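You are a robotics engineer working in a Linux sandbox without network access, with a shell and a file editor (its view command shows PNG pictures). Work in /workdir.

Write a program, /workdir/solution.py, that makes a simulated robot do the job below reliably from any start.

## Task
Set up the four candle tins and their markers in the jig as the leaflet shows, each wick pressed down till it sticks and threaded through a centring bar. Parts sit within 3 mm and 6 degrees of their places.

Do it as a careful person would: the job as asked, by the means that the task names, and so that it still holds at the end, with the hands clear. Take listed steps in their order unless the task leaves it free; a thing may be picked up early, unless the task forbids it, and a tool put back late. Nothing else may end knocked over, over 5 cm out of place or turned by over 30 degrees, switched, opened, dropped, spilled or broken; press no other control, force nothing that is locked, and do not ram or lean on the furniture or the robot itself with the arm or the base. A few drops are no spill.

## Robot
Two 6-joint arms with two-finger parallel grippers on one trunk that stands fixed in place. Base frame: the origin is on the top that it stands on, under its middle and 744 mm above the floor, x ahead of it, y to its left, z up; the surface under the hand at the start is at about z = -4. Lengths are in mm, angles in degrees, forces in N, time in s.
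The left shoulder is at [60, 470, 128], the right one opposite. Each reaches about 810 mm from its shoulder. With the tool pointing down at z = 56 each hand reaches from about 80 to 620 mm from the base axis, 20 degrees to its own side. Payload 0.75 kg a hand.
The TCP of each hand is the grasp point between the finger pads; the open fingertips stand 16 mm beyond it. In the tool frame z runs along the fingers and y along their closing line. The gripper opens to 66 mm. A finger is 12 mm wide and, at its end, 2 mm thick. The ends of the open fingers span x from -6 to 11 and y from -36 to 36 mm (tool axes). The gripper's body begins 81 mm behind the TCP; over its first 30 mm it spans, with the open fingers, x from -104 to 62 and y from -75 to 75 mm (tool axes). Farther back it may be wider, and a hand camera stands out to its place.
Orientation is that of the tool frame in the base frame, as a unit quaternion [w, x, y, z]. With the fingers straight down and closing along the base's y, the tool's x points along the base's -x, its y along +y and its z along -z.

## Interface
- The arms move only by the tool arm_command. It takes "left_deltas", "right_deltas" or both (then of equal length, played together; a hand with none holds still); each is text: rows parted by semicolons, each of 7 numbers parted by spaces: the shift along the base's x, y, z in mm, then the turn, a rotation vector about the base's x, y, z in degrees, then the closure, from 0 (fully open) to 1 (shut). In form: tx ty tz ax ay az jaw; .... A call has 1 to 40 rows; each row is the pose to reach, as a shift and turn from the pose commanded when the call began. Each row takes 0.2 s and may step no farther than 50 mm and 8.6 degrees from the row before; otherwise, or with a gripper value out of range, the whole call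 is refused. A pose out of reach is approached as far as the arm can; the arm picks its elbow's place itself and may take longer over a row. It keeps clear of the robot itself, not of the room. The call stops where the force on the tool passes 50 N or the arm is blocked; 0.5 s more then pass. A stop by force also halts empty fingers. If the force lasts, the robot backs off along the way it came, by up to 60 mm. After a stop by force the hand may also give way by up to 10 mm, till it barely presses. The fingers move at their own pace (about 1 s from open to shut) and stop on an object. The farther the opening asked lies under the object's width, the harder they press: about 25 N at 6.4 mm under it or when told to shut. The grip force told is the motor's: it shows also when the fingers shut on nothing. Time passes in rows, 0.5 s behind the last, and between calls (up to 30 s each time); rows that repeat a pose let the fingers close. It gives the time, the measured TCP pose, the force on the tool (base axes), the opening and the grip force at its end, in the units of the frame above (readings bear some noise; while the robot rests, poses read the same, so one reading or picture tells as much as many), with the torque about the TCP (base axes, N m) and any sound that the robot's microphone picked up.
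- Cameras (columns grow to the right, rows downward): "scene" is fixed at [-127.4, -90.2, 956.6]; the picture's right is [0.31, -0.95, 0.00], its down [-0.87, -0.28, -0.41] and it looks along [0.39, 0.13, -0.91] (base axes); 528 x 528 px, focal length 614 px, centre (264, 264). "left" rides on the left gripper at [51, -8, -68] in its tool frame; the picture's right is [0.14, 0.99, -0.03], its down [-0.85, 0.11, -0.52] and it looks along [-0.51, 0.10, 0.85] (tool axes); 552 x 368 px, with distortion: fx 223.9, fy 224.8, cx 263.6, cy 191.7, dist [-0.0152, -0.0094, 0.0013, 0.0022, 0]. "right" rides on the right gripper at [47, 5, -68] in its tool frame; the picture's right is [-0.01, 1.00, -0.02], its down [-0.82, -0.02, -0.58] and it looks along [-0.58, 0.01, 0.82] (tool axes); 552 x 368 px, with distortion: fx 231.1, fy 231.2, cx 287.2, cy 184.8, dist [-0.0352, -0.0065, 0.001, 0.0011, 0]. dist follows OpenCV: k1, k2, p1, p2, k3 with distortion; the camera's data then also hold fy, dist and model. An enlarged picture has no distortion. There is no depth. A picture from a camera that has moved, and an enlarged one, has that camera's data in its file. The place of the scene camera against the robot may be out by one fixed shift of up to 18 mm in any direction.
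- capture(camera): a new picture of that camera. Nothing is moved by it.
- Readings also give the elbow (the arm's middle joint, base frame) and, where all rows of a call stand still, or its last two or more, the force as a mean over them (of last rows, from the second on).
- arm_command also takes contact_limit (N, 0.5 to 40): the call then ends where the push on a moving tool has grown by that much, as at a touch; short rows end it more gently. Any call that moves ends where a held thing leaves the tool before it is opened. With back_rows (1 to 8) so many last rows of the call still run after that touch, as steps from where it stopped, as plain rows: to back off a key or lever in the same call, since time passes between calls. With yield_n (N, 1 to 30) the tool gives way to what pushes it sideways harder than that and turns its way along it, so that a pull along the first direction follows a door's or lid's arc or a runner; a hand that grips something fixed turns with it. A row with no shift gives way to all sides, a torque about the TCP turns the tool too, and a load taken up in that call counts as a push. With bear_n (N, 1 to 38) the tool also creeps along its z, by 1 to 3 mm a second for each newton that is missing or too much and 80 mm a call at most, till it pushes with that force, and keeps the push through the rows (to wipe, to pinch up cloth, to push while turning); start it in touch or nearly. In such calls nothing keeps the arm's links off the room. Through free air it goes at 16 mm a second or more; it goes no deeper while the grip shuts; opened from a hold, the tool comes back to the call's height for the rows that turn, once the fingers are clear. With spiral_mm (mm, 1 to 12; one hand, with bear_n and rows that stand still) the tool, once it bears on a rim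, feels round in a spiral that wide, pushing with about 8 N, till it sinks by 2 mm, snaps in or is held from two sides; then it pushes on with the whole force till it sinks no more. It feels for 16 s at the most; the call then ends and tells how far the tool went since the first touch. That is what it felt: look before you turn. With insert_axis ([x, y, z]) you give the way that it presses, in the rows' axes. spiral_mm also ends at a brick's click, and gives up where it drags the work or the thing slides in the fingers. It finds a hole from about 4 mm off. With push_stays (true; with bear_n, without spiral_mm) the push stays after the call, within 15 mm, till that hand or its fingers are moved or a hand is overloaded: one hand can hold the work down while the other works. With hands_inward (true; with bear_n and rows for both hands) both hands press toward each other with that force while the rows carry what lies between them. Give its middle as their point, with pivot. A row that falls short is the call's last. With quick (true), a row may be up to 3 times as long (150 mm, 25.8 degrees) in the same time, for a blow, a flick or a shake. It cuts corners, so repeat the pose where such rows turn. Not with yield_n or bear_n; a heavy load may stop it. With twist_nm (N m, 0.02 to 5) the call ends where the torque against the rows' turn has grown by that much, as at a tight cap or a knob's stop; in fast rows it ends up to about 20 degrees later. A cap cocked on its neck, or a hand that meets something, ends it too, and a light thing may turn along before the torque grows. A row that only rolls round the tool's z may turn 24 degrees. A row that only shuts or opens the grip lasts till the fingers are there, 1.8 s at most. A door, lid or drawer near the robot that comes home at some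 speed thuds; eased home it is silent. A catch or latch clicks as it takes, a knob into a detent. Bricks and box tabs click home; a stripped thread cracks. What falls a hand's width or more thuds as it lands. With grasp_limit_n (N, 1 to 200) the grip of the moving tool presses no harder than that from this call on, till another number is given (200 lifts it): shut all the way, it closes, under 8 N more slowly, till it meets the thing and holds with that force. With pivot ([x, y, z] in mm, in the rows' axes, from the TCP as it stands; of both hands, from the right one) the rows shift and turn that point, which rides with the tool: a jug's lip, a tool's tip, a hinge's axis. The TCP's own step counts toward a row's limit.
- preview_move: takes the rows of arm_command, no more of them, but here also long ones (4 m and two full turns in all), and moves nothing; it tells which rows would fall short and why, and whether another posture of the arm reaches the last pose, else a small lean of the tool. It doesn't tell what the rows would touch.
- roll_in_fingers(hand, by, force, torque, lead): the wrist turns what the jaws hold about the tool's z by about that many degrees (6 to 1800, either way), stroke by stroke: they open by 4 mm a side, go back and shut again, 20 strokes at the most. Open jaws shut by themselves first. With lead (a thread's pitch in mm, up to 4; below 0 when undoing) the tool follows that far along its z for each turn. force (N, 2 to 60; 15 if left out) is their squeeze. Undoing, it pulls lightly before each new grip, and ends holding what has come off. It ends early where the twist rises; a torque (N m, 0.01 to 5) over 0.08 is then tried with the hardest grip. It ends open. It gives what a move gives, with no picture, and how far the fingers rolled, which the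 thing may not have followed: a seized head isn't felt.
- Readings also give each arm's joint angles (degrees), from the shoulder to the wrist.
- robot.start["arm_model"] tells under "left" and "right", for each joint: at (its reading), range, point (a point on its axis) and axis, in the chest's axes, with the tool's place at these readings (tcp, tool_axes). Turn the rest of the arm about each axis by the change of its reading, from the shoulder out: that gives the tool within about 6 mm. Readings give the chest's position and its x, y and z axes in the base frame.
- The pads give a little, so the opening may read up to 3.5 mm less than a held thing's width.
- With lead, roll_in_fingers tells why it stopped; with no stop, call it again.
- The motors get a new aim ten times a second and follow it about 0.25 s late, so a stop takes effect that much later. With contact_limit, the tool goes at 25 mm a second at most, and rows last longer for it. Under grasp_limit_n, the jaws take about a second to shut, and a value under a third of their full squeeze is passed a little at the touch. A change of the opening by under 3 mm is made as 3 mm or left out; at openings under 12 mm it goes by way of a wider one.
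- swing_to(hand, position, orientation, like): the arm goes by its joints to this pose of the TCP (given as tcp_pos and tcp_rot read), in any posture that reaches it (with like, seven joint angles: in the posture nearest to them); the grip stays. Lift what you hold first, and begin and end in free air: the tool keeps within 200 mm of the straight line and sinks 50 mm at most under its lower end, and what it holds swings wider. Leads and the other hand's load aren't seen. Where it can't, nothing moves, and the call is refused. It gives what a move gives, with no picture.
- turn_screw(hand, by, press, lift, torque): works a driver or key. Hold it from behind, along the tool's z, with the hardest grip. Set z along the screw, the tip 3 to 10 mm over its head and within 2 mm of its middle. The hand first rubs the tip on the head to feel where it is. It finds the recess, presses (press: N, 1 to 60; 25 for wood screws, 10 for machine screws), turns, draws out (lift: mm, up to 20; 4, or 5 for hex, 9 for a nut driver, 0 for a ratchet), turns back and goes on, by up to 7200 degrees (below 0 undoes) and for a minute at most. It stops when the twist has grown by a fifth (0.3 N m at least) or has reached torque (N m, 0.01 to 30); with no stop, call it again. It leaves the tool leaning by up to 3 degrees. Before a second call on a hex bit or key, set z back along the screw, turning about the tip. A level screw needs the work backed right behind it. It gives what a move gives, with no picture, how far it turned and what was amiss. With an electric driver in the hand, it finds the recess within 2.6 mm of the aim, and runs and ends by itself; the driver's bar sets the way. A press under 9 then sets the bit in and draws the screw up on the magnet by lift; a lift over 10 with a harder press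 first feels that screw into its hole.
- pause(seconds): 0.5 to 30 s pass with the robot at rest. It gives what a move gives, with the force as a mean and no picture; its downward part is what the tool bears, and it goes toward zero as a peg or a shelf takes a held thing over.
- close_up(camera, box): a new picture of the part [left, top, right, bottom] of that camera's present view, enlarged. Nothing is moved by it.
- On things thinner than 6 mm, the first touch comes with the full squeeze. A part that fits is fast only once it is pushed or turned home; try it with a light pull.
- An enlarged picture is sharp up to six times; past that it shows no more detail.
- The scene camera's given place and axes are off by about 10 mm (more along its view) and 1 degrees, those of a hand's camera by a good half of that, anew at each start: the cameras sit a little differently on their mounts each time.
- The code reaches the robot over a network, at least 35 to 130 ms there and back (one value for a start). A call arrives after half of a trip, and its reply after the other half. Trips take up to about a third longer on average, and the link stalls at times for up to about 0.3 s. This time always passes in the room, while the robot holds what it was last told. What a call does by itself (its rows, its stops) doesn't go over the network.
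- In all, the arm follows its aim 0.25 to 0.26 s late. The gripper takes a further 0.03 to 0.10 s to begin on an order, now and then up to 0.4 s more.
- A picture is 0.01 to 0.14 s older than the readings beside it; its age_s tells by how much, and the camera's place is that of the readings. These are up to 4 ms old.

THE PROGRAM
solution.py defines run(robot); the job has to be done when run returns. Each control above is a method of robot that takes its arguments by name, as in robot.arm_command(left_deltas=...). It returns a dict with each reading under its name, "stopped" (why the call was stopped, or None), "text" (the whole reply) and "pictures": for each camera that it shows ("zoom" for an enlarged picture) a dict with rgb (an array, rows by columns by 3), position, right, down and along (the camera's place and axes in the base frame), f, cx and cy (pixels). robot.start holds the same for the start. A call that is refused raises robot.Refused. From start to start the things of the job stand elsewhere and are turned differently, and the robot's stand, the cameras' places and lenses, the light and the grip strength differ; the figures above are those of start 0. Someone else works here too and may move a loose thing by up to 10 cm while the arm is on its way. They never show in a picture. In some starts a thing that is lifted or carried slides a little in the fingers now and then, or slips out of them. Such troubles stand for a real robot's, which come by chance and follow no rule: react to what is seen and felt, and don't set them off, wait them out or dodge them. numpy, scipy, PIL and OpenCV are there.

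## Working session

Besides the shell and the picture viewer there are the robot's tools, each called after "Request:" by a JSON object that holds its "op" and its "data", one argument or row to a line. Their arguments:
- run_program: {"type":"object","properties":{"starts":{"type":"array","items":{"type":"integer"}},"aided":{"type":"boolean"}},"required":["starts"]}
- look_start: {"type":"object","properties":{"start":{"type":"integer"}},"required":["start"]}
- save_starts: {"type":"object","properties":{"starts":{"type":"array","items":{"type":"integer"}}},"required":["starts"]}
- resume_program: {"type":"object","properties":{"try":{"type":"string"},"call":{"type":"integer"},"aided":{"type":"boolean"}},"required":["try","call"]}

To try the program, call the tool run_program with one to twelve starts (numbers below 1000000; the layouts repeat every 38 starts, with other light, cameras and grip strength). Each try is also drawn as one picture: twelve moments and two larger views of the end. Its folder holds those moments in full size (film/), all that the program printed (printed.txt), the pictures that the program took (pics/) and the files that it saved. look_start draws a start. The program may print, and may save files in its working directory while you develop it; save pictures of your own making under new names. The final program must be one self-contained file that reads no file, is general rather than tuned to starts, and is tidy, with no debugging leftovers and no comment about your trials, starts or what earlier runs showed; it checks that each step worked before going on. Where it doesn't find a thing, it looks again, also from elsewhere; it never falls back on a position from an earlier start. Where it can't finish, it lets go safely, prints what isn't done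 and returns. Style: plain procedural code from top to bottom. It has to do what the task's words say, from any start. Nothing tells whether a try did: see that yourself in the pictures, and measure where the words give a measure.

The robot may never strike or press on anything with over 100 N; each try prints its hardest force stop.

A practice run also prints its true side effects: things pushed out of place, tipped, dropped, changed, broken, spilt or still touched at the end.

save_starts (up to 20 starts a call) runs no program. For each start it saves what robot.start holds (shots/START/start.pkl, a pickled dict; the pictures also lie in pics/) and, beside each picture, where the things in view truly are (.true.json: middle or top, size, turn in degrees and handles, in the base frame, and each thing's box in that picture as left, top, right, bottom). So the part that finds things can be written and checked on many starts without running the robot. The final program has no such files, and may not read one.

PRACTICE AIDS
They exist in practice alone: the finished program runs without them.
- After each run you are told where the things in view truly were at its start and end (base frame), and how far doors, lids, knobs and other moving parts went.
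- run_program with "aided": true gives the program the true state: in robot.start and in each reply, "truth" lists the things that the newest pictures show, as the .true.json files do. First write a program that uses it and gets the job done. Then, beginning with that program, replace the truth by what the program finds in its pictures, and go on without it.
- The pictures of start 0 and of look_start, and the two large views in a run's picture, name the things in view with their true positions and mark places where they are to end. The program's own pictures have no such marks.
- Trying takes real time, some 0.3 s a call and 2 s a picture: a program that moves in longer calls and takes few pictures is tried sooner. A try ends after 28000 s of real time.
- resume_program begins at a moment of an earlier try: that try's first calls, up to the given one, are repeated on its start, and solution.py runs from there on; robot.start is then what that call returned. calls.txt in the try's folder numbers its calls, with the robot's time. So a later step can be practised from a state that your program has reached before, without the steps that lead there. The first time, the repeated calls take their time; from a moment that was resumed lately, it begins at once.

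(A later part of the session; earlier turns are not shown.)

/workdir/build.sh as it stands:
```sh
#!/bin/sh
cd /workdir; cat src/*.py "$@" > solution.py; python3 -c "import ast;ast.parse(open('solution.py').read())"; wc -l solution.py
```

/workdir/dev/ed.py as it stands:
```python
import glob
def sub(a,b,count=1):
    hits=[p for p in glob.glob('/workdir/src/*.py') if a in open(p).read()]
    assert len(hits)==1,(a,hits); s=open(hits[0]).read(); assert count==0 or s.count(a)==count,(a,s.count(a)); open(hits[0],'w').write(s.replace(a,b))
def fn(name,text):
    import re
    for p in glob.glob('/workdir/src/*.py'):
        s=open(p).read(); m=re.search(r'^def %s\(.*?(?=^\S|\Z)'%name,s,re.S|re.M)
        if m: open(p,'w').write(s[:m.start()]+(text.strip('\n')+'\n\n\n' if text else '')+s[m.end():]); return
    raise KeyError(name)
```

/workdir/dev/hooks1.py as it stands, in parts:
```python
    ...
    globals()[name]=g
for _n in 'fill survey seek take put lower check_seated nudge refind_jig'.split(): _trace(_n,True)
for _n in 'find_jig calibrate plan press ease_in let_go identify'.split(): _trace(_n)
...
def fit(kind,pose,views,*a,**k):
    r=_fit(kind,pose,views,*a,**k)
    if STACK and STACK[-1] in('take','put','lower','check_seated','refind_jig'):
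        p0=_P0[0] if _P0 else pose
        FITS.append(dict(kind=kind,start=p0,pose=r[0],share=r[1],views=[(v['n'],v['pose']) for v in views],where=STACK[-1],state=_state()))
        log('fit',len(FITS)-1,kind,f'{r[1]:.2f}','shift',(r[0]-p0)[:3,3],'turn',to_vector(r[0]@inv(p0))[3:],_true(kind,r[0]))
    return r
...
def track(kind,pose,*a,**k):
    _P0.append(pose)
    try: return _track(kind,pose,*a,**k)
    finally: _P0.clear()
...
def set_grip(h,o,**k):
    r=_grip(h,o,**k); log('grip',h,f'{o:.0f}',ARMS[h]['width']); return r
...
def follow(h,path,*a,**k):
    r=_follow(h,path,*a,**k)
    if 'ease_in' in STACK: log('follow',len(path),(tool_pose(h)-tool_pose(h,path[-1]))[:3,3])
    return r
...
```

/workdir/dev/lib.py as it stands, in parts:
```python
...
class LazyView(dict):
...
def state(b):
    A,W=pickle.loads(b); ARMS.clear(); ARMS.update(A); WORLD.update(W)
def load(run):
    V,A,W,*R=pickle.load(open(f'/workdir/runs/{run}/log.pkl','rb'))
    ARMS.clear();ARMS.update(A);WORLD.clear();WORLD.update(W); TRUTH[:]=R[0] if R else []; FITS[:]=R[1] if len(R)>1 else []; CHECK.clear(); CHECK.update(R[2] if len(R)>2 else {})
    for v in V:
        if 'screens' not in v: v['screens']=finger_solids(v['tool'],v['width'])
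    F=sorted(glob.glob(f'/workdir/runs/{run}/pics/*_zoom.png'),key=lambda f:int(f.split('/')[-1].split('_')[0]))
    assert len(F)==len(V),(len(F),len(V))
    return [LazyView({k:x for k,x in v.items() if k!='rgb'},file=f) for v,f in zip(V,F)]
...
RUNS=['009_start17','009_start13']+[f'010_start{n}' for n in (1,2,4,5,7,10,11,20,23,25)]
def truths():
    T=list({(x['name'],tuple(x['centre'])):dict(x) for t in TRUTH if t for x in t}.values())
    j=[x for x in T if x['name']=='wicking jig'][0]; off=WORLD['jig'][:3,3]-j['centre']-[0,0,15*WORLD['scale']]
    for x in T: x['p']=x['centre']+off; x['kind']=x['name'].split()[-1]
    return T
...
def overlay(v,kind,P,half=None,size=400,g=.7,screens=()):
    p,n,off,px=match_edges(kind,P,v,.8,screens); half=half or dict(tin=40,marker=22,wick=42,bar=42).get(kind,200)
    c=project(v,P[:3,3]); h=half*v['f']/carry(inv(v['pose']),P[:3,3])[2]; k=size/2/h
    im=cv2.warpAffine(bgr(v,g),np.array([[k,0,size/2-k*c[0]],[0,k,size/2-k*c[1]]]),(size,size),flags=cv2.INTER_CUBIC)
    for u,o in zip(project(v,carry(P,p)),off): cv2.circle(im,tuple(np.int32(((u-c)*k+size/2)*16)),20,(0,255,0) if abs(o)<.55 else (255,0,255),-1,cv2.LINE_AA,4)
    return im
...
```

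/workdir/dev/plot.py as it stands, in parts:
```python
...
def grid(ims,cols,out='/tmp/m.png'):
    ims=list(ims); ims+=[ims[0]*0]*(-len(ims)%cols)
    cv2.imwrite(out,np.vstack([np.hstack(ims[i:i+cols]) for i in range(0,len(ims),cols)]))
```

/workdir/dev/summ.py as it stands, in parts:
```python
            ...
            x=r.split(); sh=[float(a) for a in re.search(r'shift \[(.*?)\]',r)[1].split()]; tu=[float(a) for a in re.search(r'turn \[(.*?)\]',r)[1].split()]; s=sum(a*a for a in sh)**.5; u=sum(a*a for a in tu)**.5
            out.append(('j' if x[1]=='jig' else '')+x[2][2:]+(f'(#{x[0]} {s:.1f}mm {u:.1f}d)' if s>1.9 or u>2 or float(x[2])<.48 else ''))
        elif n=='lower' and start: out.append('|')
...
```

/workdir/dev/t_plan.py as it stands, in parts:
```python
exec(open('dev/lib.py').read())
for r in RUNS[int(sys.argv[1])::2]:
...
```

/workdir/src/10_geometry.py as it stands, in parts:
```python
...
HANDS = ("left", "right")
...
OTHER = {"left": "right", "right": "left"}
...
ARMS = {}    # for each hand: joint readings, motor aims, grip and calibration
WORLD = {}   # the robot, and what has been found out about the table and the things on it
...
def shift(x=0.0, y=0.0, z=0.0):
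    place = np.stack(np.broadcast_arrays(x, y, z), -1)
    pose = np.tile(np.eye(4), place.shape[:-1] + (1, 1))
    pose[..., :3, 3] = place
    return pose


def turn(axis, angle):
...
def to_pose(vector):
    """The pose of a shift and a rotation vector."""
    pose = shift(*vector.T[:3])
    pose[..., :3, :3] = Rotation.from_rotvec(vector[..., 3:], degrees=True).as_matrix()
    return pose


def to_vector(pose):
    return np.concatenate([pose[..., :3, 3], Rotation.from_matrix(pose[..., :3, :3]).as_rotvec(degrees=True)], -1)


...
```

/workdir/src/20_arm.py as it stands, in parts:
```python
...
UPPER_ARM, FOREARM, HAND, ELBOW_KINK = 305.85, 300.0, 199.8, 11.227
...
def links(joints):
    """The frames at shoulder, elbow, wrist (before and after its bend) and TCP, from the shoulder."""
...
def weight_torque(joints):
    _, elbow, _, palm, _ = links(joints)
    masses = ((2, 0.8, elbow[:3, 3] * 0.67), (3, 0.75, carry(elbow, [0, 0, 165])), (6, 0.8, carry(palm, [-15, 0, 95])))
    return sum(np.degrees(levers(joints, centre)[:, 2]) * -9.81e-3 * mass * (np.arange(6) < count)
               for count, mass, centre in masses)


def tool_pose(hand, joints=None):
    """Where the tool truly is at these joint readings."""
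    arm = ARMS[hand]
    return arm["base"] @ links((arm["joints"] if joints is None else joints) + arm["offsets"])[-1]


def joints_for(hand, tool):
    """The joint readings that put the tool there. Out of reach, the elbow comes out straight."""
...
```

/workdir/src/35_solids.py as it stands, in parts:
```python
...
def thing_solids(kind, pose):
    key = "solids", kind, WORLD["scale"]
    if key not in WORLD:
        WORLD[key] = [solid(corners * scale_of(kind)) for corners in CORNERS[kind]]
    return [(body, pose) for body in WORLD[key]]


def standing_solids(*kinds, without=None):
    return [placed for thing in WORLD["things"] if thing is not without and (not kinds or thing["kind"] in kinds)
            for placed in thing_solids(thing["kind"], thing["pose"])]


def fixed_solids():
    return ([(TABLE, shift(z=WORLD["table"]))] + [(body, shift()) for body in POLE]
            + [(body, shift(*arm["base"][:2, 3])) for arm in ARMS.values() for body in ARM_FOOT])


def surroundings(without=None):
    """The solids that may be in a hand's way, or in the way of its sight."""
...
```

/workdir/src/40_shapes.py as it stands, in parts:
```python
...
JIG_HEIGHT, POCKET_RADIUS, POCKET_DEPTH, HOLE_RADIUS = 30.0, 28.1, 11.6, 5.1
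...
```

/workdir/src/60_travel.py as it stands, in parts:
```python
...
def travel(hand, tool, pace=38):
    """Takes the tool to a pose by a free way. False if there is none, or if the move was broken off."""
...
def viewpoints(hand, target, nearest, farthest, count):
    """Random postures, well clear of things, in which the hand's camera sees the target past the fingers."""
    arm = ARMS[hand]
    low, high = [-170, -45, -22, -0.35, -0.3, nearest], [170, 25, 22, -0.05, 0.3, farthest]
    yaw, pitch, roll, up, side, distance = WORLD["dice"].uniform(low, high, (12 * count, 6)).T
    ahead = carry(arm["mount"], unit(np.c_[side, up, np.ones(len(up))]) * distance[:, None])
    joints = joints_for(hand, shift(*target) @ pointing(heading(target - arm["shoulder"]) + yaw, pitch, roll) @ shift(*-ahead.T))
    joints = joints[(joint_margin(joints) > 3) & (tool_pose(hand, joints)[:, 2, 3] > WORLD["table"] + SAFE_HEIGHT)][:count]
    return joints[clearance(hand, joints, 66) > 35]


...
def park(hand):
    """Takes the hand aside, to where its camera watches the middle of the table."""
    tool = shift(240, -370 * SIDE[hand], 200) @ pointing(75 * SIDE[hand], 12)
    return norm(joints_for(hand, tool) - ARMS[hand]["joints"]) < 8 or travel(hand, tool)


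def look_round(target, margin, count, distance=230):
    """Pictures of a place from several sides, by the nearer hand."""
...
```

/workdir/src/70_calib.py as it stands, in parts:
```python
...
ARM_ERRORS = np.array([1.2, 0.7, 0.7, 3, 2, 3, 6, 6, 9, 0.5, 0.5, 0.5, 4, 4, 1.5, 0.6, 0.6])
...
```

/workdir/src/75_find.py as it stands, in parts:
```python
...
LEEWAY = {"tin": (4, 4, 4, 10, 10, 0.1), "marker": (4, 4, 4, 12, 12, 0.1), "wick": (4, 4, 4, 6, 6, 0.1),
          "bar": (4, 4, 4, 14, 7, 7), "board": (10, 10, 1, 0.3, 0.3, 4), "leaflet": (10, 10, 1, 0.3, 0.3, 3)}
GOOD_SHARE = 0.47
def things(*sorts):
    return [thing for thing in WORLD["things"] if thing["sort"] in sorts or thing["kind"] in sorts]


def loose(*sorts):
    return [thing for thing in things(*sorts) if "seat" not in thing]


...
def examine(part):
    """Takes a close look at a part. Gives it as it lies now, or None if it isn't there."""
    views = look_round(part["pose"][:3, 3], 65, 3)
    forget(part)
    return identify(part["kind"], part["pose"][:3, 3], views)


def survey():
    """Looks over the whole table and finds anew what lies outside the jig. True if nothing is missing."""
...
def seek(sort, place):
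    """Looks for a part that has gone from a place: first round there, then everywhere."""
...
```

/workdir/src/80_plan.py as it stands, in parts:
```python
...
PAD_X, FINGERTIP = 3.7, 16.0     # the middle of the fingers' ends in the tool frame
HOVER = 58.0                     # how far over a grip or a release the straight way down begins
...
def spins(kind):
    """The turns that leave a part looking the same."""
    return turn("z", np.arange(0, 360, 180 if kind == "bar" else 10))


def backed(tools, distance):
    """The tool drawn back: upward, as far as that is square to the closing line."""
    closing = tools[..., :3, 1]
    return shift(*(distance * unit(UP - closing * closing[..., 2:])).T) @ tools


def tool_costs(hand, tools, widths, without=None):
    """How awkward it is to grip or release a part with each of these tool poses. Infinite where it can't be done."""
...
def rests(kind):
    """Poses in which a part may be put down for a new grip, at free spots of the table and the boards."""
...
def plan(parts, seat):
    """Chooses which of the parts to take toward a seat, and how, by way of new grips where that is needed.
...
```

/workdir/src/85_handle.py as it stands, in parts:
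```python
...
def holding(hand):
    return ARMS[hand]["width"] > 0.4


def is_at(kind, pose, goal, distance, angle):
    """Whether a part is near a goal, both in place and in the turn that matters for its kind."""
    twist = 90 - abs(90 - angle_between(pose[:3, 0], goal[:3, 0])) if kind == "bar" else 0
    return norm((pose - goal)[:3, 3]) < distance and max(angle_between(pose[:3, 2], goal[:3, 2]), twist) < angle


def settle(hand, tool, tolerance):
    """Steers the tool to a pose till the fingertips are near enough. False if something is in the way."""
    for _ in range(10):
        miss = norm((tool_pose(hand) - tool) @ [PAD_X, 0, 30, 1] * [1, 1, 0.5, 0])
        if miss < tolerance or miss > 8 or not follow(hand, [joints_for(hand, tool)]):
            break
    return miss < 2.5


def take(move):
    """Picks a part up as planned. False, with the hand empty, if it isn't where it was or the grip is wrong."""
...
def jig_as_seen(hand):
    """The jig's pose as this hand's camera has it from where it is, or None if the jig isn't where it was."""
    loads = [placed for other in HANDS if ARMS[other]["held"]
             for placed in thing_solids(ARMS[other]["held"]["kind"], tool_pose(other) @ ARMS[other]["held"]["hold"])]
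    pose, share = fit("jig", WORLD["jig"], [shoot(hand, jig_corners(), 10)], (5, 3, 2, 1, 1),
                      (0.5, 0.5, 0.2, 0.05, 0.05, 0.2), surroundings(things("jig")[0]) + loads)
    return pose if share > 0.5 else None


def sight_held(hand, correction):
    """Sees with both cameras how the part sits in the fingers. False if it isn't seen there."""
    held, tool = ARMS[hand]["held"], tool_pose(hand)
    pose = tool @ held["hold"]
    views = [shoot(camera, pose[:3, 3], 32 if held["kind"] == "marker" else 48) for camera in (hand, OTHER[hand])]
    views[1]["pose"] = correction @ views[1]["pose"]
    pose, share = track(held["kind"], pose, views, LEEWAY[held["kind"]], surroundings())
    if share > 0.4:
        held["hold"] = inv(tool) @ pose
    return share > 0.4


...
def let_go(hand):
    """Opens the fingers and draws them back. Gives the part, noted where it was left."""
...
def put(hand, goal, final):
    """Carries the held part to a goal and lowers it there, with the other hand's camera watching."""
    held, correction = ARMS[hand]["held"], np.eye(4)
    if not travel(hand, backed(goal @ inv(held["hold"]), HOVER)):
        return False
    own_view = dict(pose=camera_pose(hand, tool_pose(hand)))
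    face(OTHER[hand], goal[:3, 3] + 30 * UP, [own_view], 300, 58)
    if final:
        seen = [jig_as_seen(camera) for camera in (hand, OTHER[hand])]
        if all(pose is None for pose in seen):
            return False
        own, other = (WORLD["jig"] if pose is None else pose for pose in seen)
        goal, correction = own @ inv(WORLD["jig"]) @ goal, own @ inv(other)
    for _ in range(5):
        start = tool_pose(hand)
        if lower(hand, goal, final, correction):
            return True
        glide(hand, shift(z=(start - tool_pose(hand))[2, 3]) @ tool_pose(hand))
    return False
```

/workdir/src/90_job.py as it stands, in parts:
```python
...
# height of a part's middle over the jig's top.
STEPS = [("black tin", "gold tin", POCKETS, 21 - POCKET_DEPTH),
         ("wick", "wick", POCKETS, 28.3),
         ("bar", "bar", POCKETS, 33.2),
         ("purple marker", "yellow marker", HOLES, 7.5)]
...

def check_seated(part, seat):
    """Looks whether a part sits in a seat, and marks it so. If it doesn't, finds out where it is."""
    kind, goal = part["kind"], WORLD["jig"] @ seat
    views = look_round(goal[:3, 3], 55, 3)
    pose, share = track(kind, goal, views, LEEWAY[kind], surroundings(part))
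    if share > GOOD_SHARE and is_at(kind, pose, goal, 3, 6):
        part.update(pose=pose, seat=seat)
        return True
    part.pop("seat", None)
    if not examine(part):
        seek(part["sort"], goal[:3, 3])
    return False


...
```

```bash
cd /workdir && sed -i "s/x\[2\]\[2:\]/str(round(float(x[2])*100))/" dev/summ.py; grep -n "fit 32 \|fit 52 \|fit 8[3-9] \|settle False\|fit 4[3-6] \|settle True 10" runs/011_start25/log.txt | cut -c1-150
cat > dev/showfit.py <<'EOF'
exec(open('dev/lib.py').read())
V=load(sys.argv[1]); ims=[]; size=int(os.environ.get('S',300))
for i in map(int,sys.argv[2:]):
    F=FITS[i]; state(F['state'])
    for n,P in F['views']:
        v=LazyView(V[n],pose=P); same=[t for t in WORLD['things'] if t['kind']==F['kind'] and norm((t['pose']-F['pose'])[:3,3])<10]
        im=overlay(v,F['kind'],F['pose'],float(os.environ.get('H',0)) or (140 if F['kind']=='jig' else None),size,screens=surroundings(same[0] if same else None)); cv2.putText(im,f'{i}/{n}',(3,14),0,.5,(0,255,255)); ims.append(im)
grid(ims,int(os.environ.get('C',4)))
EOF
rm -f /tmp/m.png; python3 dev/showfit.py 011_start25 32 83 84 85 86 87 88
```

```text
33:[262 c232 v102]    settle True 10 [ 0.1 -0.2  0.5]
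87:[335 c303 v126]    settle True 10 [-0.2  0.   0. ]
140:[397 c367 v150]    fit 32 wick 0.90 shift [ 0.   0.2 -2.5] turn [0.2 0.  0. ] | true-est [-0.3  1.6  2.7] tilt 0/0.2
141:[403 c377 v150]    settle True 10 [-0.9  0.   2. ]
193:[463 c432 v168]    fit 43 wick 0.77 shift [-0.6  0.2 -0.3] turn [-0.3 -0.   0. ] | true-est [1.7 1.6 2.1] tilt 0/0.3
194:[466 c436 v170]    fit 44 wick 0.86 shift [ 0.4 -0.1  0. ] turn [ 0.2 -0.2  0. ] | true-est [1.2 1.  1.3] tilt 0/0.3
195:[472 c446 v170]    settle False 10 [0.3 1.4 2.1]
198:[474 c449 v172]    fit 45 wick 0.83 shift [ 0.1 -0.  -0.2] turn [-0.1  0.1 -0. ] | true-est [1.2 1.5 2. ] tilt 0/0.2
199:[477 c453 v174]    fit 46 wick 0.90 shift [-0.1 -0.1  0.3] turn [ 0.  -0.2  0. ] | true-est [1.3 0.9 1.7] tilt 0/0.2
200:[483 c463 v174]    settle True 10 [ 0.1 -0.8  0.4]
226:[511 c491 v184]    fit 52 wick 0.95 shift [-0.1  0.  -2.2] turn [ 0. -0.  0.] | true-est [ 1.4 -0.8  3.1] tilt 0/0.2
281:[609 c573 v206]    settle True 10 [-0.5  0.7 -0.5]
357:[717 c667 v237]   fit 83 jig 0.96 shift [ 0.1 -0.1 -0.1] turn [-0. -0.  0.] 
358:[717 c668 v238]   fit 84 jig 0.11 shift [-0.4 -0.2 -0. ] turn [ 0. -0. -0.] 
360:[718 c670 v240]    fit 85 marker 0.82 shift [ 0.3 -0.3 -0.4] turn [-0.2  0.7  0.1] | true-est [ 1.3 -1.   0.5] tilt 1/0.9
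361:[721 c674 v242]    fit 86 marker 0.78 shift [-0.5 -0.4 -2.7] turn [ 0.2 -0.9 -0. ] | true-est [1.4 0.  1.9] tilt 0/0.8
362:[726 c684 v242]    settle False 10 [-0.3  1.  -0.5]
365:[728 c687 v244]    fit 87 marker 0.78 shift [0.4 0.3 3.1] turn [-0.3  0.8 -0. ] | true-est [ 1.  -0.2  0.6] tilt 1/0.9
366:[731 c691 v246]    fit 88 marker 0.75 shift [-0.2 -0.2 -3.1] turn [ 0.5 -0.9 -0.1] | true-est [2.  0.3 2.5] tilt 0/0.9
367:[736 c701 v246]    settle True 10 [-0.1 -1.5  0.5]
371:[740 c705 v248]    fit 89 marker 0.71 shift [ 0.1  0.2 -0.4] turn [ 0.7 -0.9  0.1] | true-est [ 1.8 -0.9  3.3] tilt 1/1.0
```

View /tmp/m.png

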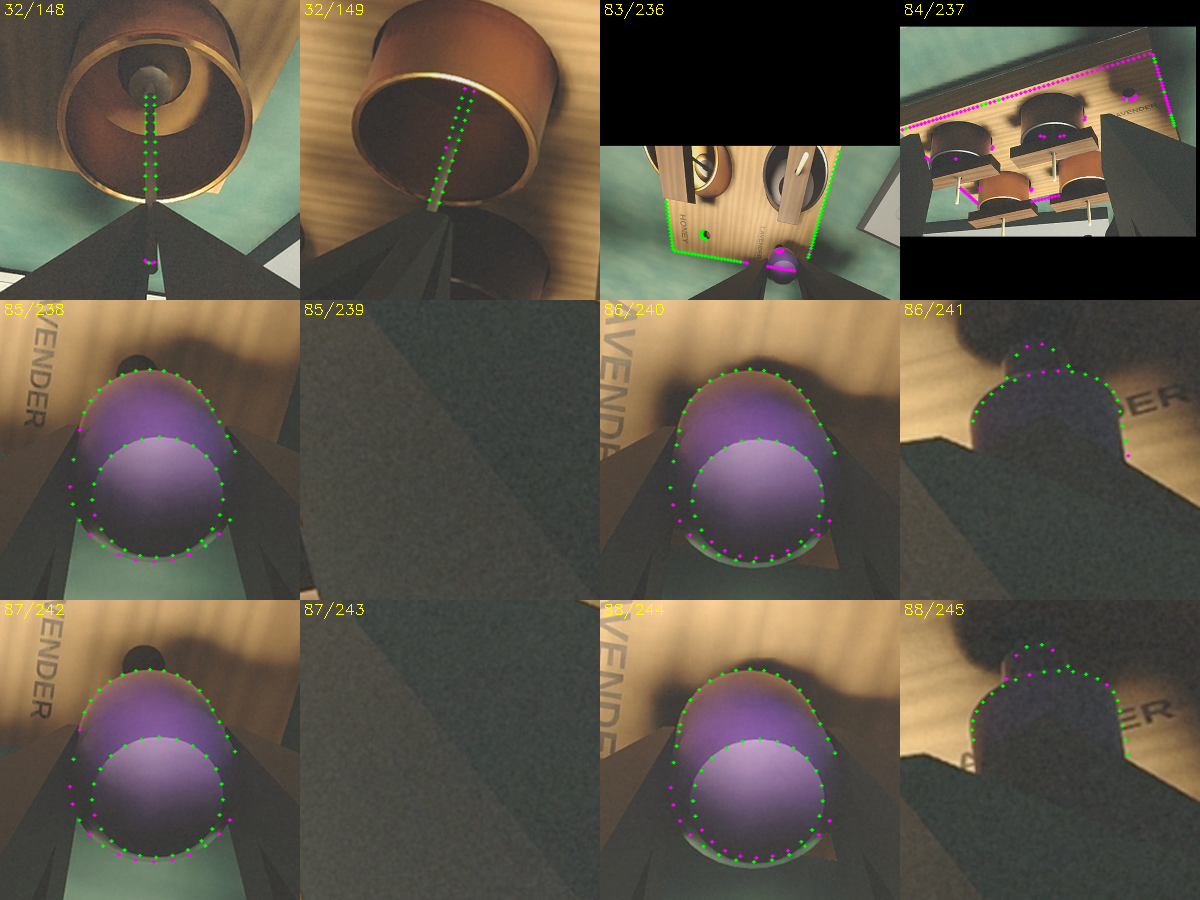

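```bash
cd /workdir && cat > /tmp/a.py <<'EOF'
exec(open('dev/lib.py').read())
V=load(sys.argv[1])
for i,F in enumerate(FITS):
    if F['kind']=='jig':
        state(F['state']); v=V[F['views'][0][0]]
        p,s=fit('jig',WORLD['jig'],[v],(8,5,3,2,1,1),(3,3,3,.5,.5,.5),surroundings(things('jig')[0]))
        d=inv(v['pose'])@(p-WORLD['jig'])[:,3]
        print(i,v['hand'][0],v['joints'].round(),f"{F['share']:.2f} {s:.2f}",d[:3],to_vector(inv(WORLD['jig'])@p)[3:],weight_torque(v['joints'])[3:],to_vector(inv(ARMS[v['hand']]['mount'])@v['mount'])[[0,1,2]])
EOF
python3 /tmp/a.py 011_start25
```

```text
1 l [-62.  42.  48.   2.  91. 104.] 0.96 0.56 [ 0.06 -0.37  0.24] [0.01 0.02 0.03] [ 0.09 -0.04 -0.  ] [ 0.01 -0.2  -0.19]
2 r [ 58. -12. 123.   1.  38. -64.] 0.81 0.70 [-0.34 -1.39 -0.44] [ 0.21  0.06 -0.15] [-0.11  0.43 -0.05] [-0.17  0.42 -0.02]
8 l [-71.  36.  58.   2.  87.  95.] 0.90 0.46 [-0.22 -0.11  0.15] [0.16 0.06 0.04] [ 0.09 -0.03 -0.  ] [-0.1  -0.08  0.1 ]
9 r [ 43.  -6. 106.  23.  69. -57.] 0.87 0.79 [ 0.05 -0.51  0.21] [-0.14 -0.08  0.08] [-0.35  0.18  0.01] [0.03 0.16 0.67]
15 l [-58.  22.  81.   2.  78. 107.] 0.89 0.48 [-0.   -0.06  0.13] [-0.07  0.    0.01] [ 0.08 -0.05 -0.  ] [-0.07  0.05 -0.15]
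16 r [ 47.  -4.  94.   8.  69. -30.] 0.80 0.81 [-0.47 -1.01 -0.07] [-0.01 -0.01 -0.02] [-0.15  0.35 -0.01] [-0.07  0.39  0.21]
22 l [-69.  18.  88.   2.  75.  97.] 0.66 0.19 [0.18 0.08 0.27] [-0.01 -0.    0.  ] [ 0.09 -0.03 -0.  ] [-0.06 -0.34 -0.06]
23 r [ 59. -19. 107.  17.  73. -38.] 0.78 0.77 [-0.7  -0.57 -0.5 ] [ 0.06  0.01 -0.01] [-0.27  0.32  0.  ] [-0.1   0.25  0.05]
29 r [ 72.  44.  40. -16.  78.  35.] 0.95 0.95 [-0.53 -0.36 -0.07] [ 0.02 -0.01  0.01] [ 0.26  0.31 -0.01] [-0.32  0.18  0.18]
30 l [-18.  -7.  94. -26. 101.  60.] 0.94 0.91 [-0.12  0.14 -0.44] [-0.04 -0.03  0.02] [ 0.41 -0.04 -0.04] [ 0.07  0.31 -0.19]
35 r [ 79.  45.  36. -12.  94.  71.] 0.95 0.90 [-0.19 -0.21 -0.5 ] [-0.13 -0.01  0.08] [0.27 0.11 0.  ] [-0.28  0.43 -0.  ]
36 l [-70. -39. 126.   5.  71.  40.] 0.94 0.93 [ 0.18  0.22 -0.18] [ 0.04 -0.02  0.06] [0.01 0.36 0.04] [ 0.05  0.03 -0.15]
41 r [  63.   38.   49.   -3.   90. -134.] 1.00 1.00 [-0.1  -0.12  0.49] [ 0.01 -0.07  0.03] [-0.05 -0.04 -0.  ] [-0.21  0.36  0.24]
42 l [-28.  -7.  98. -26.  79.  27.] 0.96 0.94 [ 0.04  0.67 -0.06] [-0.01 -0.02  0.06] [ 0.36  0.2  -0.04] [-0.03  0.72  0.45]
49 r [  72.   25.   70.   -3.   82. -126.] 0.96 0.97 [-0.62  0.1   0.34] [ 0.03 -0.05  0.01] [-0.06 -0.03 -0.  ] [-0.14  0.2   0.22]
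50 l [-61. -22. 117.  -3.  59.  50.] 0.93 0.94 [-0.03 -0.01 -0.03] [0.01 0.03 0.06] [0.12 0.4  0.04] [-0.05 -0.18  0.11]
55 r [  74.   52.   28.  -20.   86. -125.] 0.96 0.89 [0.43 0.38 0.28] [ 0.02 -0.07 -0.03] [0.17 0.1  0.  ] [-0.11  0.34  0.19]
56 l [-15. -21. 104. -23.  95.  57.] 0.93 0.86 [-0.04  0.42 -0.62] [-0.03 -0.05  0.  ] [ 0.38  0.09 -0.02] [ 0.33  0.35 -0.17]
62 r [  76.   47.   35.   -3.   95. -121.] 0.83 0.61 [-0.39 -0.17 -0.27] [-0.08 -0.28 -0.18] [-0.06 -0.02 -0.  ] [-0.11  0.6   0.09]
63 l [-25. -26. 104. -20.  95.  72.] 0.89 0.86 [-0.1   0.17 -0.42] [-0.01 -0.03  0.02] [0.36 0.13 0.  ] [ 0.02 -0.02 -0.22]
69 r [63. 39. 50. -3. 89. 45.] 0.72 0.63 [-0.21 -0.6  -0.43] [-0.    0.1  -0.04] [ 0.12  0.12 -0.  ] [-0.19  0.34  0.03]
70 l [-40. -19. 101.  -9.  74.  67.] 0.97 0.95 [ 0.22  0.41 -0.51] [-0.01  0.08  0.06] [0.22 0.33 0.04] [ 0.4   0.62 -0.28]
76 r [65. 35. 61. 13. 94. 48.] 0.96 0.94 [ 0.46 -0.21  0.02] [-0.09  0.03  0.06] [-0.08 -0.04  0.  ] [-0.07  0.32  0.15]
77 l [-52. -32. 112. -10.  77.  70.] 0.91 0.91 [ 0.11 -0.06 -0.3 ] [0.02 0.05 0.07] [0.24 0.31 0.03] [-0.03 -0.31 -0.19]
83 l [-82.  36.  60.  12.  88.  73.] 0.96 0.79 [ 0.06 -0.08  0.1 ] [0.06 0.02 0.01] [-0.04 -0.01  0.  ] [ 0.1  -0.08  0.02]
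84 r [ 47. -38. 121.  10.  74. -43.] 0.11 0.65 [-0.49 -3.   -0.83] [ 0.16 -0.08  0.03] [-0.2   0.37 -0.02] [-0.07  0.18 -0.02]
92 l [-82.  22.  83.  10.  83.  43.] 0.83 0.62 [ 0.15 -0.02  0.12] [-0.  0. -0.] [-0.04 -0.03  0.  ] [-0.1   0.14 -0.08]
93 r [ 56. -24. 114.  12.  65. -61.] 0.75 0.77 [-0.27 -1.29 -0.44] [ 0.12  0.02 -0.04] [-0.23  0.36 -0.03] [-0.15  0.56  0.12]
```

```bash
cd /workdir && cat > dev/cal5.py <<'EOF'
exec(open('dev/lib.py').read())
V=load(sys.argv[1]); S={h:[] for h in HANDS}; X={h:[] for h in HANDS}; J=WORLD['jig'].copy()
def rec(v,p): seen=inv(v['pose'])@p; seen[:3,3]/=WORLD['scale']; return (v['joints'],v['mount'],seen)
for v in V:
    if v['tag']==('calibrate',):
        v['pose']=tool_pose(v['hand'],v['joints'])@v['mount']@ARMS[v['hand']]['lens_error']; p,s=fit('jig',J,[v],(3,2,1,1))
        if s>.66: S[v['hand']].append(rec(v,p))
for i,F in enumerate(FITS):
    if F['kind']=='jig' and FITS[i-1]['kind']=='jig':
        state(F['state']); v=V[F['views'][0][0]]
        p,s=fit('jig',J,[v],(8,5,3,2,1,1),(3,3,3,.5,.5,.5),surroundings(things('jig')[0]))
        if s>.6: X[v['hand']].append(rec(v,p))
def misses(x,D,feat,full=False):
    jig=J@shift(*x[:3])@turn('z',x[3]); sc=1+x[4]/100; out=[x[5:]]
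    for h,e in zip(HANDS,x[5:].reshape(2,-1)):
        k=e[17:]; e=e[:17]*ARM_ERRORS; q,m,seen=map(np.array,zip(*D[h])); seen[:,:3,3]*=sc
        key=(id(D),h,feat)
        if key not in CACHE: CACHE[key]=np.array([feat(a) for a in q]).reshape(len(q),6,-1)
        M=inv(jig)@shift(*ARMS[h]['shoulder'])@to_pose(np.r_[e[12:],0])@links(q+e[:6]+CACHE[key]@k)[-1]@m@to_pose(e[6:12])@seen
        out.append(to_vector(M) if full else (to_vector(M)/[.2,.2,.2,.07,.07,.03]).ravel())
    return out if full else np.concatenate(out)
CACHE={}; B={h:S[h]+X[h] for h in HANDS}
for name,feat in dict(none=lambda q:np.zeros((6,0)),flex=lambda q:np.diag(weight_torque(q))[:,1:5]*[.15,.15,.4,.4],flex23=lambda q:np.diag(weight_torque(q))[:,1:3]*.15,gain=lambda q:np.diag(q-[0,10,90,0,80,0])*.005,lash=lambda q:np.diag(np.tanh(weight_torque(q)/.1))[:,1:5]*.1).items():
    n=17+feat(np.ones(6)).shape[1]
    for D in (S,B):
        r=least_squares(misses,np.zeros(5+2*n),method='lm',args=(D,feat)); m=misses(r.x,X,feat,True)[1:]
        print(name,len(D['left']),round(r.cost),[np.round([norm(a[:,:3],axis=1).mean(),norm(a[:,:3],axis=1).max()],2).tolist() for a in m],r.x[5:].reshape(2,-1)[:,17:].round(2).tolist())
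EOF
python3 dev/cal5.py 011_start25
```

```text
none 14 168 [[0.51, 0.81], [1.45, 3.05]] [[], []]
none 22 306 [[0.26, 0.4], [0.78, 1.78]] [[], []]
flex 14 159 [[0.59, 0.9], [1.51, 3.06]] [[-0.1, -0.52, -0.4, 0.15], [0.03, 0.45, -0.53, -0.58]]
flex 22 293 [[0.24, 0.41], [0.77, 1.64]] [[-0.05, -0.12, -0.34, 0.08], [0.11, -0.04, -0.2, -0.24]]
flex23 14 166 [[0.52, 0.89], [1.43, 3.02]] [[-0.06, -0.12], [0.04, 0.18]]
flex23 22 297 [[0.26, 0.38], [0.77, 1.65]] [[-0.02, 0.22], [0.12, -0.18]]
gain 14 138 [[0.37, 0.57], [1.67, 3.47]] [[0.09, -0.17, -0.13, 0.26, -0.03, -0.02], [1.04, 0.59, 0.22, 1.03, 0.08, -0.03]]
gain 22 289 [[0.25, 0.39], [0.78, 1.77]] [[0.03, -0.12, -0.06, 0.34, -0.0, -0.01], [0.48, 0.52, 0.08, 0.33, -0.04, -0.02]]
lash 14 161 [[0.52, 0.79], [1.48, 3.09]] [[0.05, -0.11, -0.18, 0.05], [0.02, -0.04, -0.58, -0.39]]
lash 22 296 [[0.24, 0.45], [0.74, 1.76]] [[0.04, -0.1, -0.25, 0.06], [0.06, -0.06, -0.65, -0.13]]
```

```bash
cd /workdir && python3 - <<'EOF'
s=open('dev/cal5.py').read()
s=s[:s.index('CACHE={}')]+'''
CACHE={}; B={h:S[h]+X[h] for h in HANDS}; feat=lambda q:np.zeros((6,0))
r=least_squares(misses,np.zeros(39),method='lm',args=(B,feat)); m=misses(r.x,B,feat,True)[1:]
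print(r.x[5:].reshape(2,-1)*ARM_ERRORS)
for (q,_,seen),a in zip(B['right'],m[1]): print(q.round(),seen[:3,3].round(),seen[:3,:3]@a[:3],seen[:3,:3]@a[3:],weight_torque(q)[1:5])
'''
open('/tmp/a.py','w').write(s)
EOF
python3 /tmp/a.py 011_start25
```

```text
[[-0.13  0.23 -0.5  -2.13 -1.13  3.51 -0.47 -2.19  7.85 -0.43 -0.08  0.09 -1.2   3.01  0.36  0.01 -0.  ]
 [-1.64  0.46 -0.28  2.73  3.27  5.13 -0.79 -1.07 13.84 -0.58 -0.45 -0.14  1.2  -3.01 -0.36  0.67 -0.07]]
[65. 25. 65.  5. 81.  4.] [ 10. -87. 208.] [0.05 0.16 0.15] [-0.   -0.01  0.01] [ 7.47  3.81 -0.05  0.24]
[  62.   42.   27.    8.  116. -132.] [ -60. -122.  231.] [-0.35  0.5   0.83] [-0.06  0.   -0.05] [ 8.19  3.19 -0.17 -0.14]
[  67.    8.   95.    3.   56. -130.] [-32. -86. 197.] [-0.6   0.22 -0.35] [0.07 0.07 0.05] [ 5.72  3.67 -0.12  0.19]
[  46.   30.   54.   29.   92. -124.] [  21. -119.  273.] [0.1  0.38 0.49] [-0.16  0.01 -0.09] [ 7.63  3.52 -0.44  0.  ]
[  80.   38.   43.  -11.   89. -115.] [ 51. -97. 184.] [-0.01  0.15  0.18] [-0.04  0.01 -0.05] [8.38 3.61 0.04 0.07]
[ 80.  40.  27. -22. 118.  44.] [  86. -123.  247.] [ 0.23 -0.82  0.05] [ 0.    0.08 -0.02] [8.12 3.28 0.31 0.04]
[ 46.  48.  28.  34. 110.  69.] [  10. -112.  248.] [ 0.69 -1.09 -0.06] [0.17 0.18 0.04] [ 8.78  3.41 -0.3  -0.01]
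[ 75.   6. 104. -20.  49.  84.] [  59. -104.  145.] [ 0.75  0.15 -0.39] [-0.09 -0.1  -0.03] [5.51 3.64 0.28 0.24]
[ 60.  -6. 122.  31.  39.  94.] [  64. -108.  199.] [0.22 0.25 0.04] [-0.3  -0.03  0.01] [ 4.07  3.55 -0.13  0.25]
[42.  0. 94. 29. 80. 94.] [  66. -187.  266.] [0.09 0.35 0.24] [-0.09  0.04 -0.02] [ 4.85  3.62 -0.25  0.05]
[65. -8. 97.  3. 74. 95.] [  94. -182.  256.] [ 0.08  0.47 -0.19] [-0.1  -0.09 -0.07] [4.11 3.78 0.08 0.21]
[ 46.  33.  63.  30.  82. 101.] [ -47. -107.  200.] [-0.17 -0.02  0.08] [ 0.01  0.08 -0.07] [ 7.94  3.54 -0.27 -0.02]
[ 70.  37.  38.  10. 107. 132.] [ 79. -97. 213.] [1.   0.81 0.03] [0.12 0.14 0.1 ] [ 8.03  3.34 -0.03 -0.12]
[ 81.  27.  63. -18.  85. 142.] [  -3. -104.  192.] [-0.39  0.1  -0.26] [-0.03 -0.05 -0.05] [ 7.39  3.55  0.3  -0.02]
[ 58. -12. 123.   1.  38. -64.] [ 18.  -3. 297.] [-0.5  -0.47 -0.36] [ 0.18 -0.08  0.01] [ 3.66  3.78 -0.11  0.43]
[ 43.  -6. 106.  23.  69. -57.] [  6. -43. 340.] [0.18 0.46 0.36] [-0.18  0.17  0.06] [ 4.26  3.73 -0.35  0.18]
[ 47.  -4.  94.   8.  69. -30.] [ 136. -110.  318.] [-0.15 -0.28  0.08] [-0.07  0.01  0.04] [ 4.69  3.93 -0.15  0.35]
[ 59. -19. 107.  17.  73. -38.] [-93. -74. 369.] [-0.57  0.48 -0.17] [-0.03 -0.01 -0.  ] [ 3.02  3.89 -0.27  0.32]
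[ 47. -38. 121.  10.  74. -43.] [ 18. -34. 459.] [-0.28 -1.62 -0.68] [0.1  0.05 0.01] [ 1.12  3.91 -0.2   0.37]
[ 56. -24. 114.  12.  65. -61.] [-55. -90. 375.] [-0.36 -0.18 -0.12] [ 0.04 -0.02 -0.  ] [ 2.51  3.93 -0.23  0.36]
```

```bash
cd /workdir && python3 - <<'EOF'
s=open('dev/cal5.py').read()
s=s[:s.index('def misses')]+'''
B={h:S[h]+X[h] for h in HANDS}; sc=WORLD['scale']
for h in HANDS:
    q,m,seen0=map(np.array,zip(*B[h])); TQ=np.array([weight_torque(a) for a in q])
    prev=[]
    for a in q:
        i=[k for k,v in enumerate(V) if v['joints'] is a][0]; p=[v['joints'] for v in V[:i] if v['hand']==h]; prev.append(p[-1] if p else a)
    way=np.sign(q-prev)
    def mis(x,name):
        e=x[:17]*ARM_ERRORS; k=x[19:]; seen=seen0.copy(); seen[:,:3,3]*=sc*(1+x[17]*.003); Q=q+e[:6]; E=[np.eye(4)]*4
        if name=='focal': seen[:,2,3]*=1+k[0]*.02; seen[:,0,3]*=1+k[1]*.02
        if name=='way': Q=Q+way*k*.2
        if name=='flex': Q=Q+TQ*k*.5
        if name=='lash': Q=Q+np.sign(TQ)*k*.3
        if name[:3]=='sin': j=int(name[3]); a=np.radians(q[:,j]); Q[:,j]+=np.c_[np.sin(a),np.cos(a),np.sin(2*a),np.cos(2*a)]@k[:4]
        if name[:4]=='link': E[int(name[4])]=to_pose(k*[4,4,4,1,1,1])
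        Q=Q.T; T=turn('z',Q[0])@E[0]@turn('y',Q[1]+ELBOW_KINK)@shift(z=UPPER_ARM)@turn('y',Q[2]-ELBOW_KINK)@E[1]@shift(z=FOREARM)@turn('z',Q[3])@E[2]@turn('y',Q[4])@E[3]@turn('z',Q[5])@shift(z=HAND)
        if name=='world': T[:,:3,:3]=to_pose(k*2)[:3,:3]@T[:,:3,:3]
        M=inv(J@turn('z',x[18]*.1))@shift(*ARMS[h]['shoulder'])@to_pose(np.r_[e[12:],0])@T@m@to_pose(e[6:12])@seen
        return np.r_[x,(to_vector(M)/[.2,.2,.2,.07,.07,.03]).ravel()]
    for name in ['none','focal','way','flex','lash','world']+[f'sin{j}' for j in range(6)]+[f'link{j}' for j in range(4)]:
        r=least_squares(mis,np.zeros(25),method='lm',args=(name,)); print(h,name,round(r.cost),r.x[19:])
'''
open('dev/cal6.py','w').write(s)
EOF
python3 dev/cal6.py 011_start25
```

```text
Traceback (most recent call last):
  File "/workdir/dev/cal6.py", line 19, in <module>
    i=[k for k,v in enumerate(V) if v['joints'] is a][0]; p=[v['joints'] for v in V[:i] if v['hand']==h]; prev.append(p[-1] if p else a)
      ~~~~~~~~~~~~~~~~~~~~~~~~~~~~~~~~~~~~~~~~~~~~~~~^^^
IndexError: list index out of range
```

```bash
cd /workdir && sed -i "s/v\['joints'\] is a/(v['joints']==a).all()/" dev/cal6.py; python3 dev/cal6.py 011_start25
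```

```text
left none 67 [0. 0. 0. 0. 0. 0.]
left focal 65 [0.13 0.09 0.   0.   0.   0.  ]
left way 62 [ 0.03 -0.12 -0.11  0.04 -0.03 -0.1 ]
left flex 63 [-0.   -0.02 -0.04 -0.27  0.07 -0.24]
left lash 64 [-0.    0.11 -0.27 -0.06  0.01 -0.04]
left world 61 [ 0.   -0.    0.    0.04  0.01  0.04]
left sin0 66 [ 0.05 -0.11 -0.02  0.04  0.    0.  ]
left sin1 62 [ 0.21  0.03 -0.15 -0.02  0.    0.  ]
left sin2 58 [-0.58  0.11 -0.07 -0.15  0.    0.  ]
left sin3 65 [-0.29 -0.11  0.2   0.04  0.    0.  ]
left sin4 64 [-0.22 -0.53  0.27  0.06  0.    0.  ]
left sin5 62 [0.   0.01 0.02 0.03 0.   0.  ]
left link0 59 [ 0.05 -0.17  0.14  0.    0.17 -0.06]
left link1 56 [-0.14 -0.17 -0.   -0.03 -0.33 -0.21]
left link2 60 [-0.04 -0.17  0.01 -0.02 -0.23 -0.21]
left link3 57 [-0.03 -0.06  0.51  0.07 -0.23  0.35]
right none 240 [0. 0. 0. 0. 0. 0.]
right focal 214 [-0.19 -0.48  0.    0.    0.    0.  ]
right way 218 [0.16 0.05 0.13 0.01 0.01 0.11]
right flex 230 [ 0.    0.03 -0.01 -0.15 -0.21 -0.02]
right lash 223 [-0.    0.16 -0.15 -0.2  -0.06 -0.04]
right world 195 [ 0.    0.   -0.    0.08 -0.07  0.15]
right sin0 216 [-0.8   0.1   0.28 -0.48  0.    0.  ]
right sin1 211 [ 0.52  0.29 -0.21  0.06  0.    0.  ]
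right sin2 223 [ 0.96  0.48 -0.25  0.18  0.    0.  ]
right sin3 199 [-1.5   0.51  0.94  0.07  0.    0.  ]
right sin4 233 [ 1.76  0.17 -0.1   0.55  0.    0.  ]
right sin5 234 [-0.   -0.01  0.03  0.02  0.    0.  ]
right link0 234 [-0.11  0.11 -0.07  0.08  0.27 -0.69]
right link1 177 [ 0.36  0.1   0.29 -0.17 -0.21  0.28]
right link2 182 [ 0.24 -0.02  0.35 -0.17  0.65  0.28]
right link3 193 [ 0.42 -0.22  0.9  -0.2   0.65  0.52]
```

```bash
cd /workdir && cat > /tmp/a.py <<'EOF'
exec(open('dev/lib.py').read())
for r in RUNS:
    load(r); T=truths(); print(r,len(T),end=' ')
EOF
python3 /tmp/a.py; python3 - <<'EOF'
exec(open('/workdir/dev/ed.py').read())
sub('[-170, -45, -22, -0.35, -0.3, nearest], [170, 25, 22, -0.05, 0.3, farthest]','[-170, -48, -22, -0.45, -0.3, nearest], [170, 18, 22, -0.28, 0.3, farthest]')
fn('surroundings','''
def surroundings(*without):
    """The solids that may be in a hand's way, or in the way of its sight."""
    solids = fixed_solids()
    for thing in WORLD["things"]:
        if not any(thing is other for other in without):
            solids += thing_solids("tin wall" if thing["kind"] == "tin" else thing["kind"], thing["pose"])
    return solids
''')
fn('standing_solids','''
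def standing_solids(*kinds):
    return [placed for thing in WORLD["things"] if not kinds or thing["kind"] in kinds
            for placed in thing_solids(thing["kind"], thing["pose"])]
''')
fn('settle','''
def settle(hand, tool, tolerance):
    """Steers the tool to a pose, asking a little less at each try. False if something is in the way."""
    for count in range(14):
        miss = norm((tool_pose(hand) - tool) @ [PAD_X, 0, 30, 1] * [1, 1, 0.5, 0])
        if miss < tolerance * 1.12 ** count or miss > 8 or not follow(hand, [joints_for(hand, tool)]):
            break
    return miss < 2.5
''')
sub('''(5, 3, 2, 1, 1),
                      (0.5, 0.5, 0.2, 0.05, 0.05, 0.2),''','''(8, 5, 3, 2, 1, 1),
                      (2, 2, 1, 0.1, 0.1, 0.5),''')
sub('''def sight_held(''','''def screens_for(kind, part=None):
    """What may hide a part. A wick's tab is seen down in the pocket."""
    return surroundings(part, *things("jig") * (kind == "wick"))


def sight_held(''')
sub('LEEWAY[held["kind"]], surroundings())','LEEWAY[held["kind"]], screens_for(held["kind"]))')
sub('LEEWAY[kind], surroundings(part))','LEEWAY[kind], screens_for(kind, part))')
sub('POCKETS, 21 - POCKET_DEPTH)','POCKETS, 8.7)'); sub('POCKETS, 28.3)','POCKETS, 28.7)'); sub('POCKETS, 33.2)','POCKETS, 33.0)')
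sub('''def check_seated(''','''def set_aside(hand):
    """Puts the held part down at a free spot, or else back where it came from."""
    held = ARMS[hand]["held"]
    park(OTHER[hand])
    goals = (rests(held["kind"])[:, None] @ spins(held["kind"])).reshape(-1, 4, 4)
    costs = tool_costs(hand, goals @ inv(held["hold"]), held["width"])
    for goal in [*goals[np.argsort(costs)[:min(3, np.isfinite(costs).sum())]], held["start"]]:
        if not holding(hand) or put(hand, goal, False):
            return


def check_seated(''')
fn('fill','''
def carry_out(move):
    """Takes a part and puts it down again. Gives it as it is thought to lie, or None if it slipped out."""
    hand = move["hand"]
    if not take(move):
        return move["part"]
    if not put(hand, move["goal"], move["final"]) and holding(hand):
        set_aside(hand)
    if holding(hand):
        return let_go(hand)
    ARMS[hand]["held"] = None
    set_grip(hand, 66)
    seek(move["part"]["sort"], tool_pose(hand)[:3, 3])
    return None


def fill(sort, seat):
    """Brings a part of a sort into a seat, however many grips that takes."""
    for _ in range(10):
        if not loose(sort):
            survey()
        for hand in HANDS:
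            park(hand)
        move = plan(loose(sort), WORLD["jig"] @ seat) if loose(sort) else None
        if move is None:
            return False
        part = carry_out(move)
        if part and is_at(part["kind"], part["pose"], WORLD["jig"] @ seat, 6, 10) and check_seated(part, seat):
            return True
        if part and not examine(part):
            seek(sort, part["pose"][:3, 3])
    return False
''')
fn('check_seated','''
def check_seated(part, seat):
    """Looks whether a part sits in a seat, and if so marks it."""
    kind, goal = part["kind"], WORLD["jig"] @ seat
    pose, share = track(kind, goal, look_round(goal[:3, 3], 55, 3), LEEWAY[kind], screens_for(kind, part))
    if share > GOOD_SHARE and is_at(kind, pose, goal, 3, 6):
        part.update(pose=pose, seat=seat)
    return "seat" in part
''')
sub('''    if not travel(hand, backed(goal @ inv(held["hold"]), HOVER)):''','''    if not (holding(hand) and travel(hand, backed(goal @ inv(held["hold"]), HOVER))):''')
EOF
sed -i "s/check_seated nudge refind_jig'/check_seated nudge refind_jig set_aside'/" dev/hooks1.py; ./build.sh dev/hooks1.py
```

```text
009_start17 18 009_start13 18 010_start1 18 010_start2 18 010_start4 17 010_start5 18 010_start7 18 010_start10 18 010_start11 18 010_start20 18 010_start23 17 010_start25 18 1541 solution.py
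```

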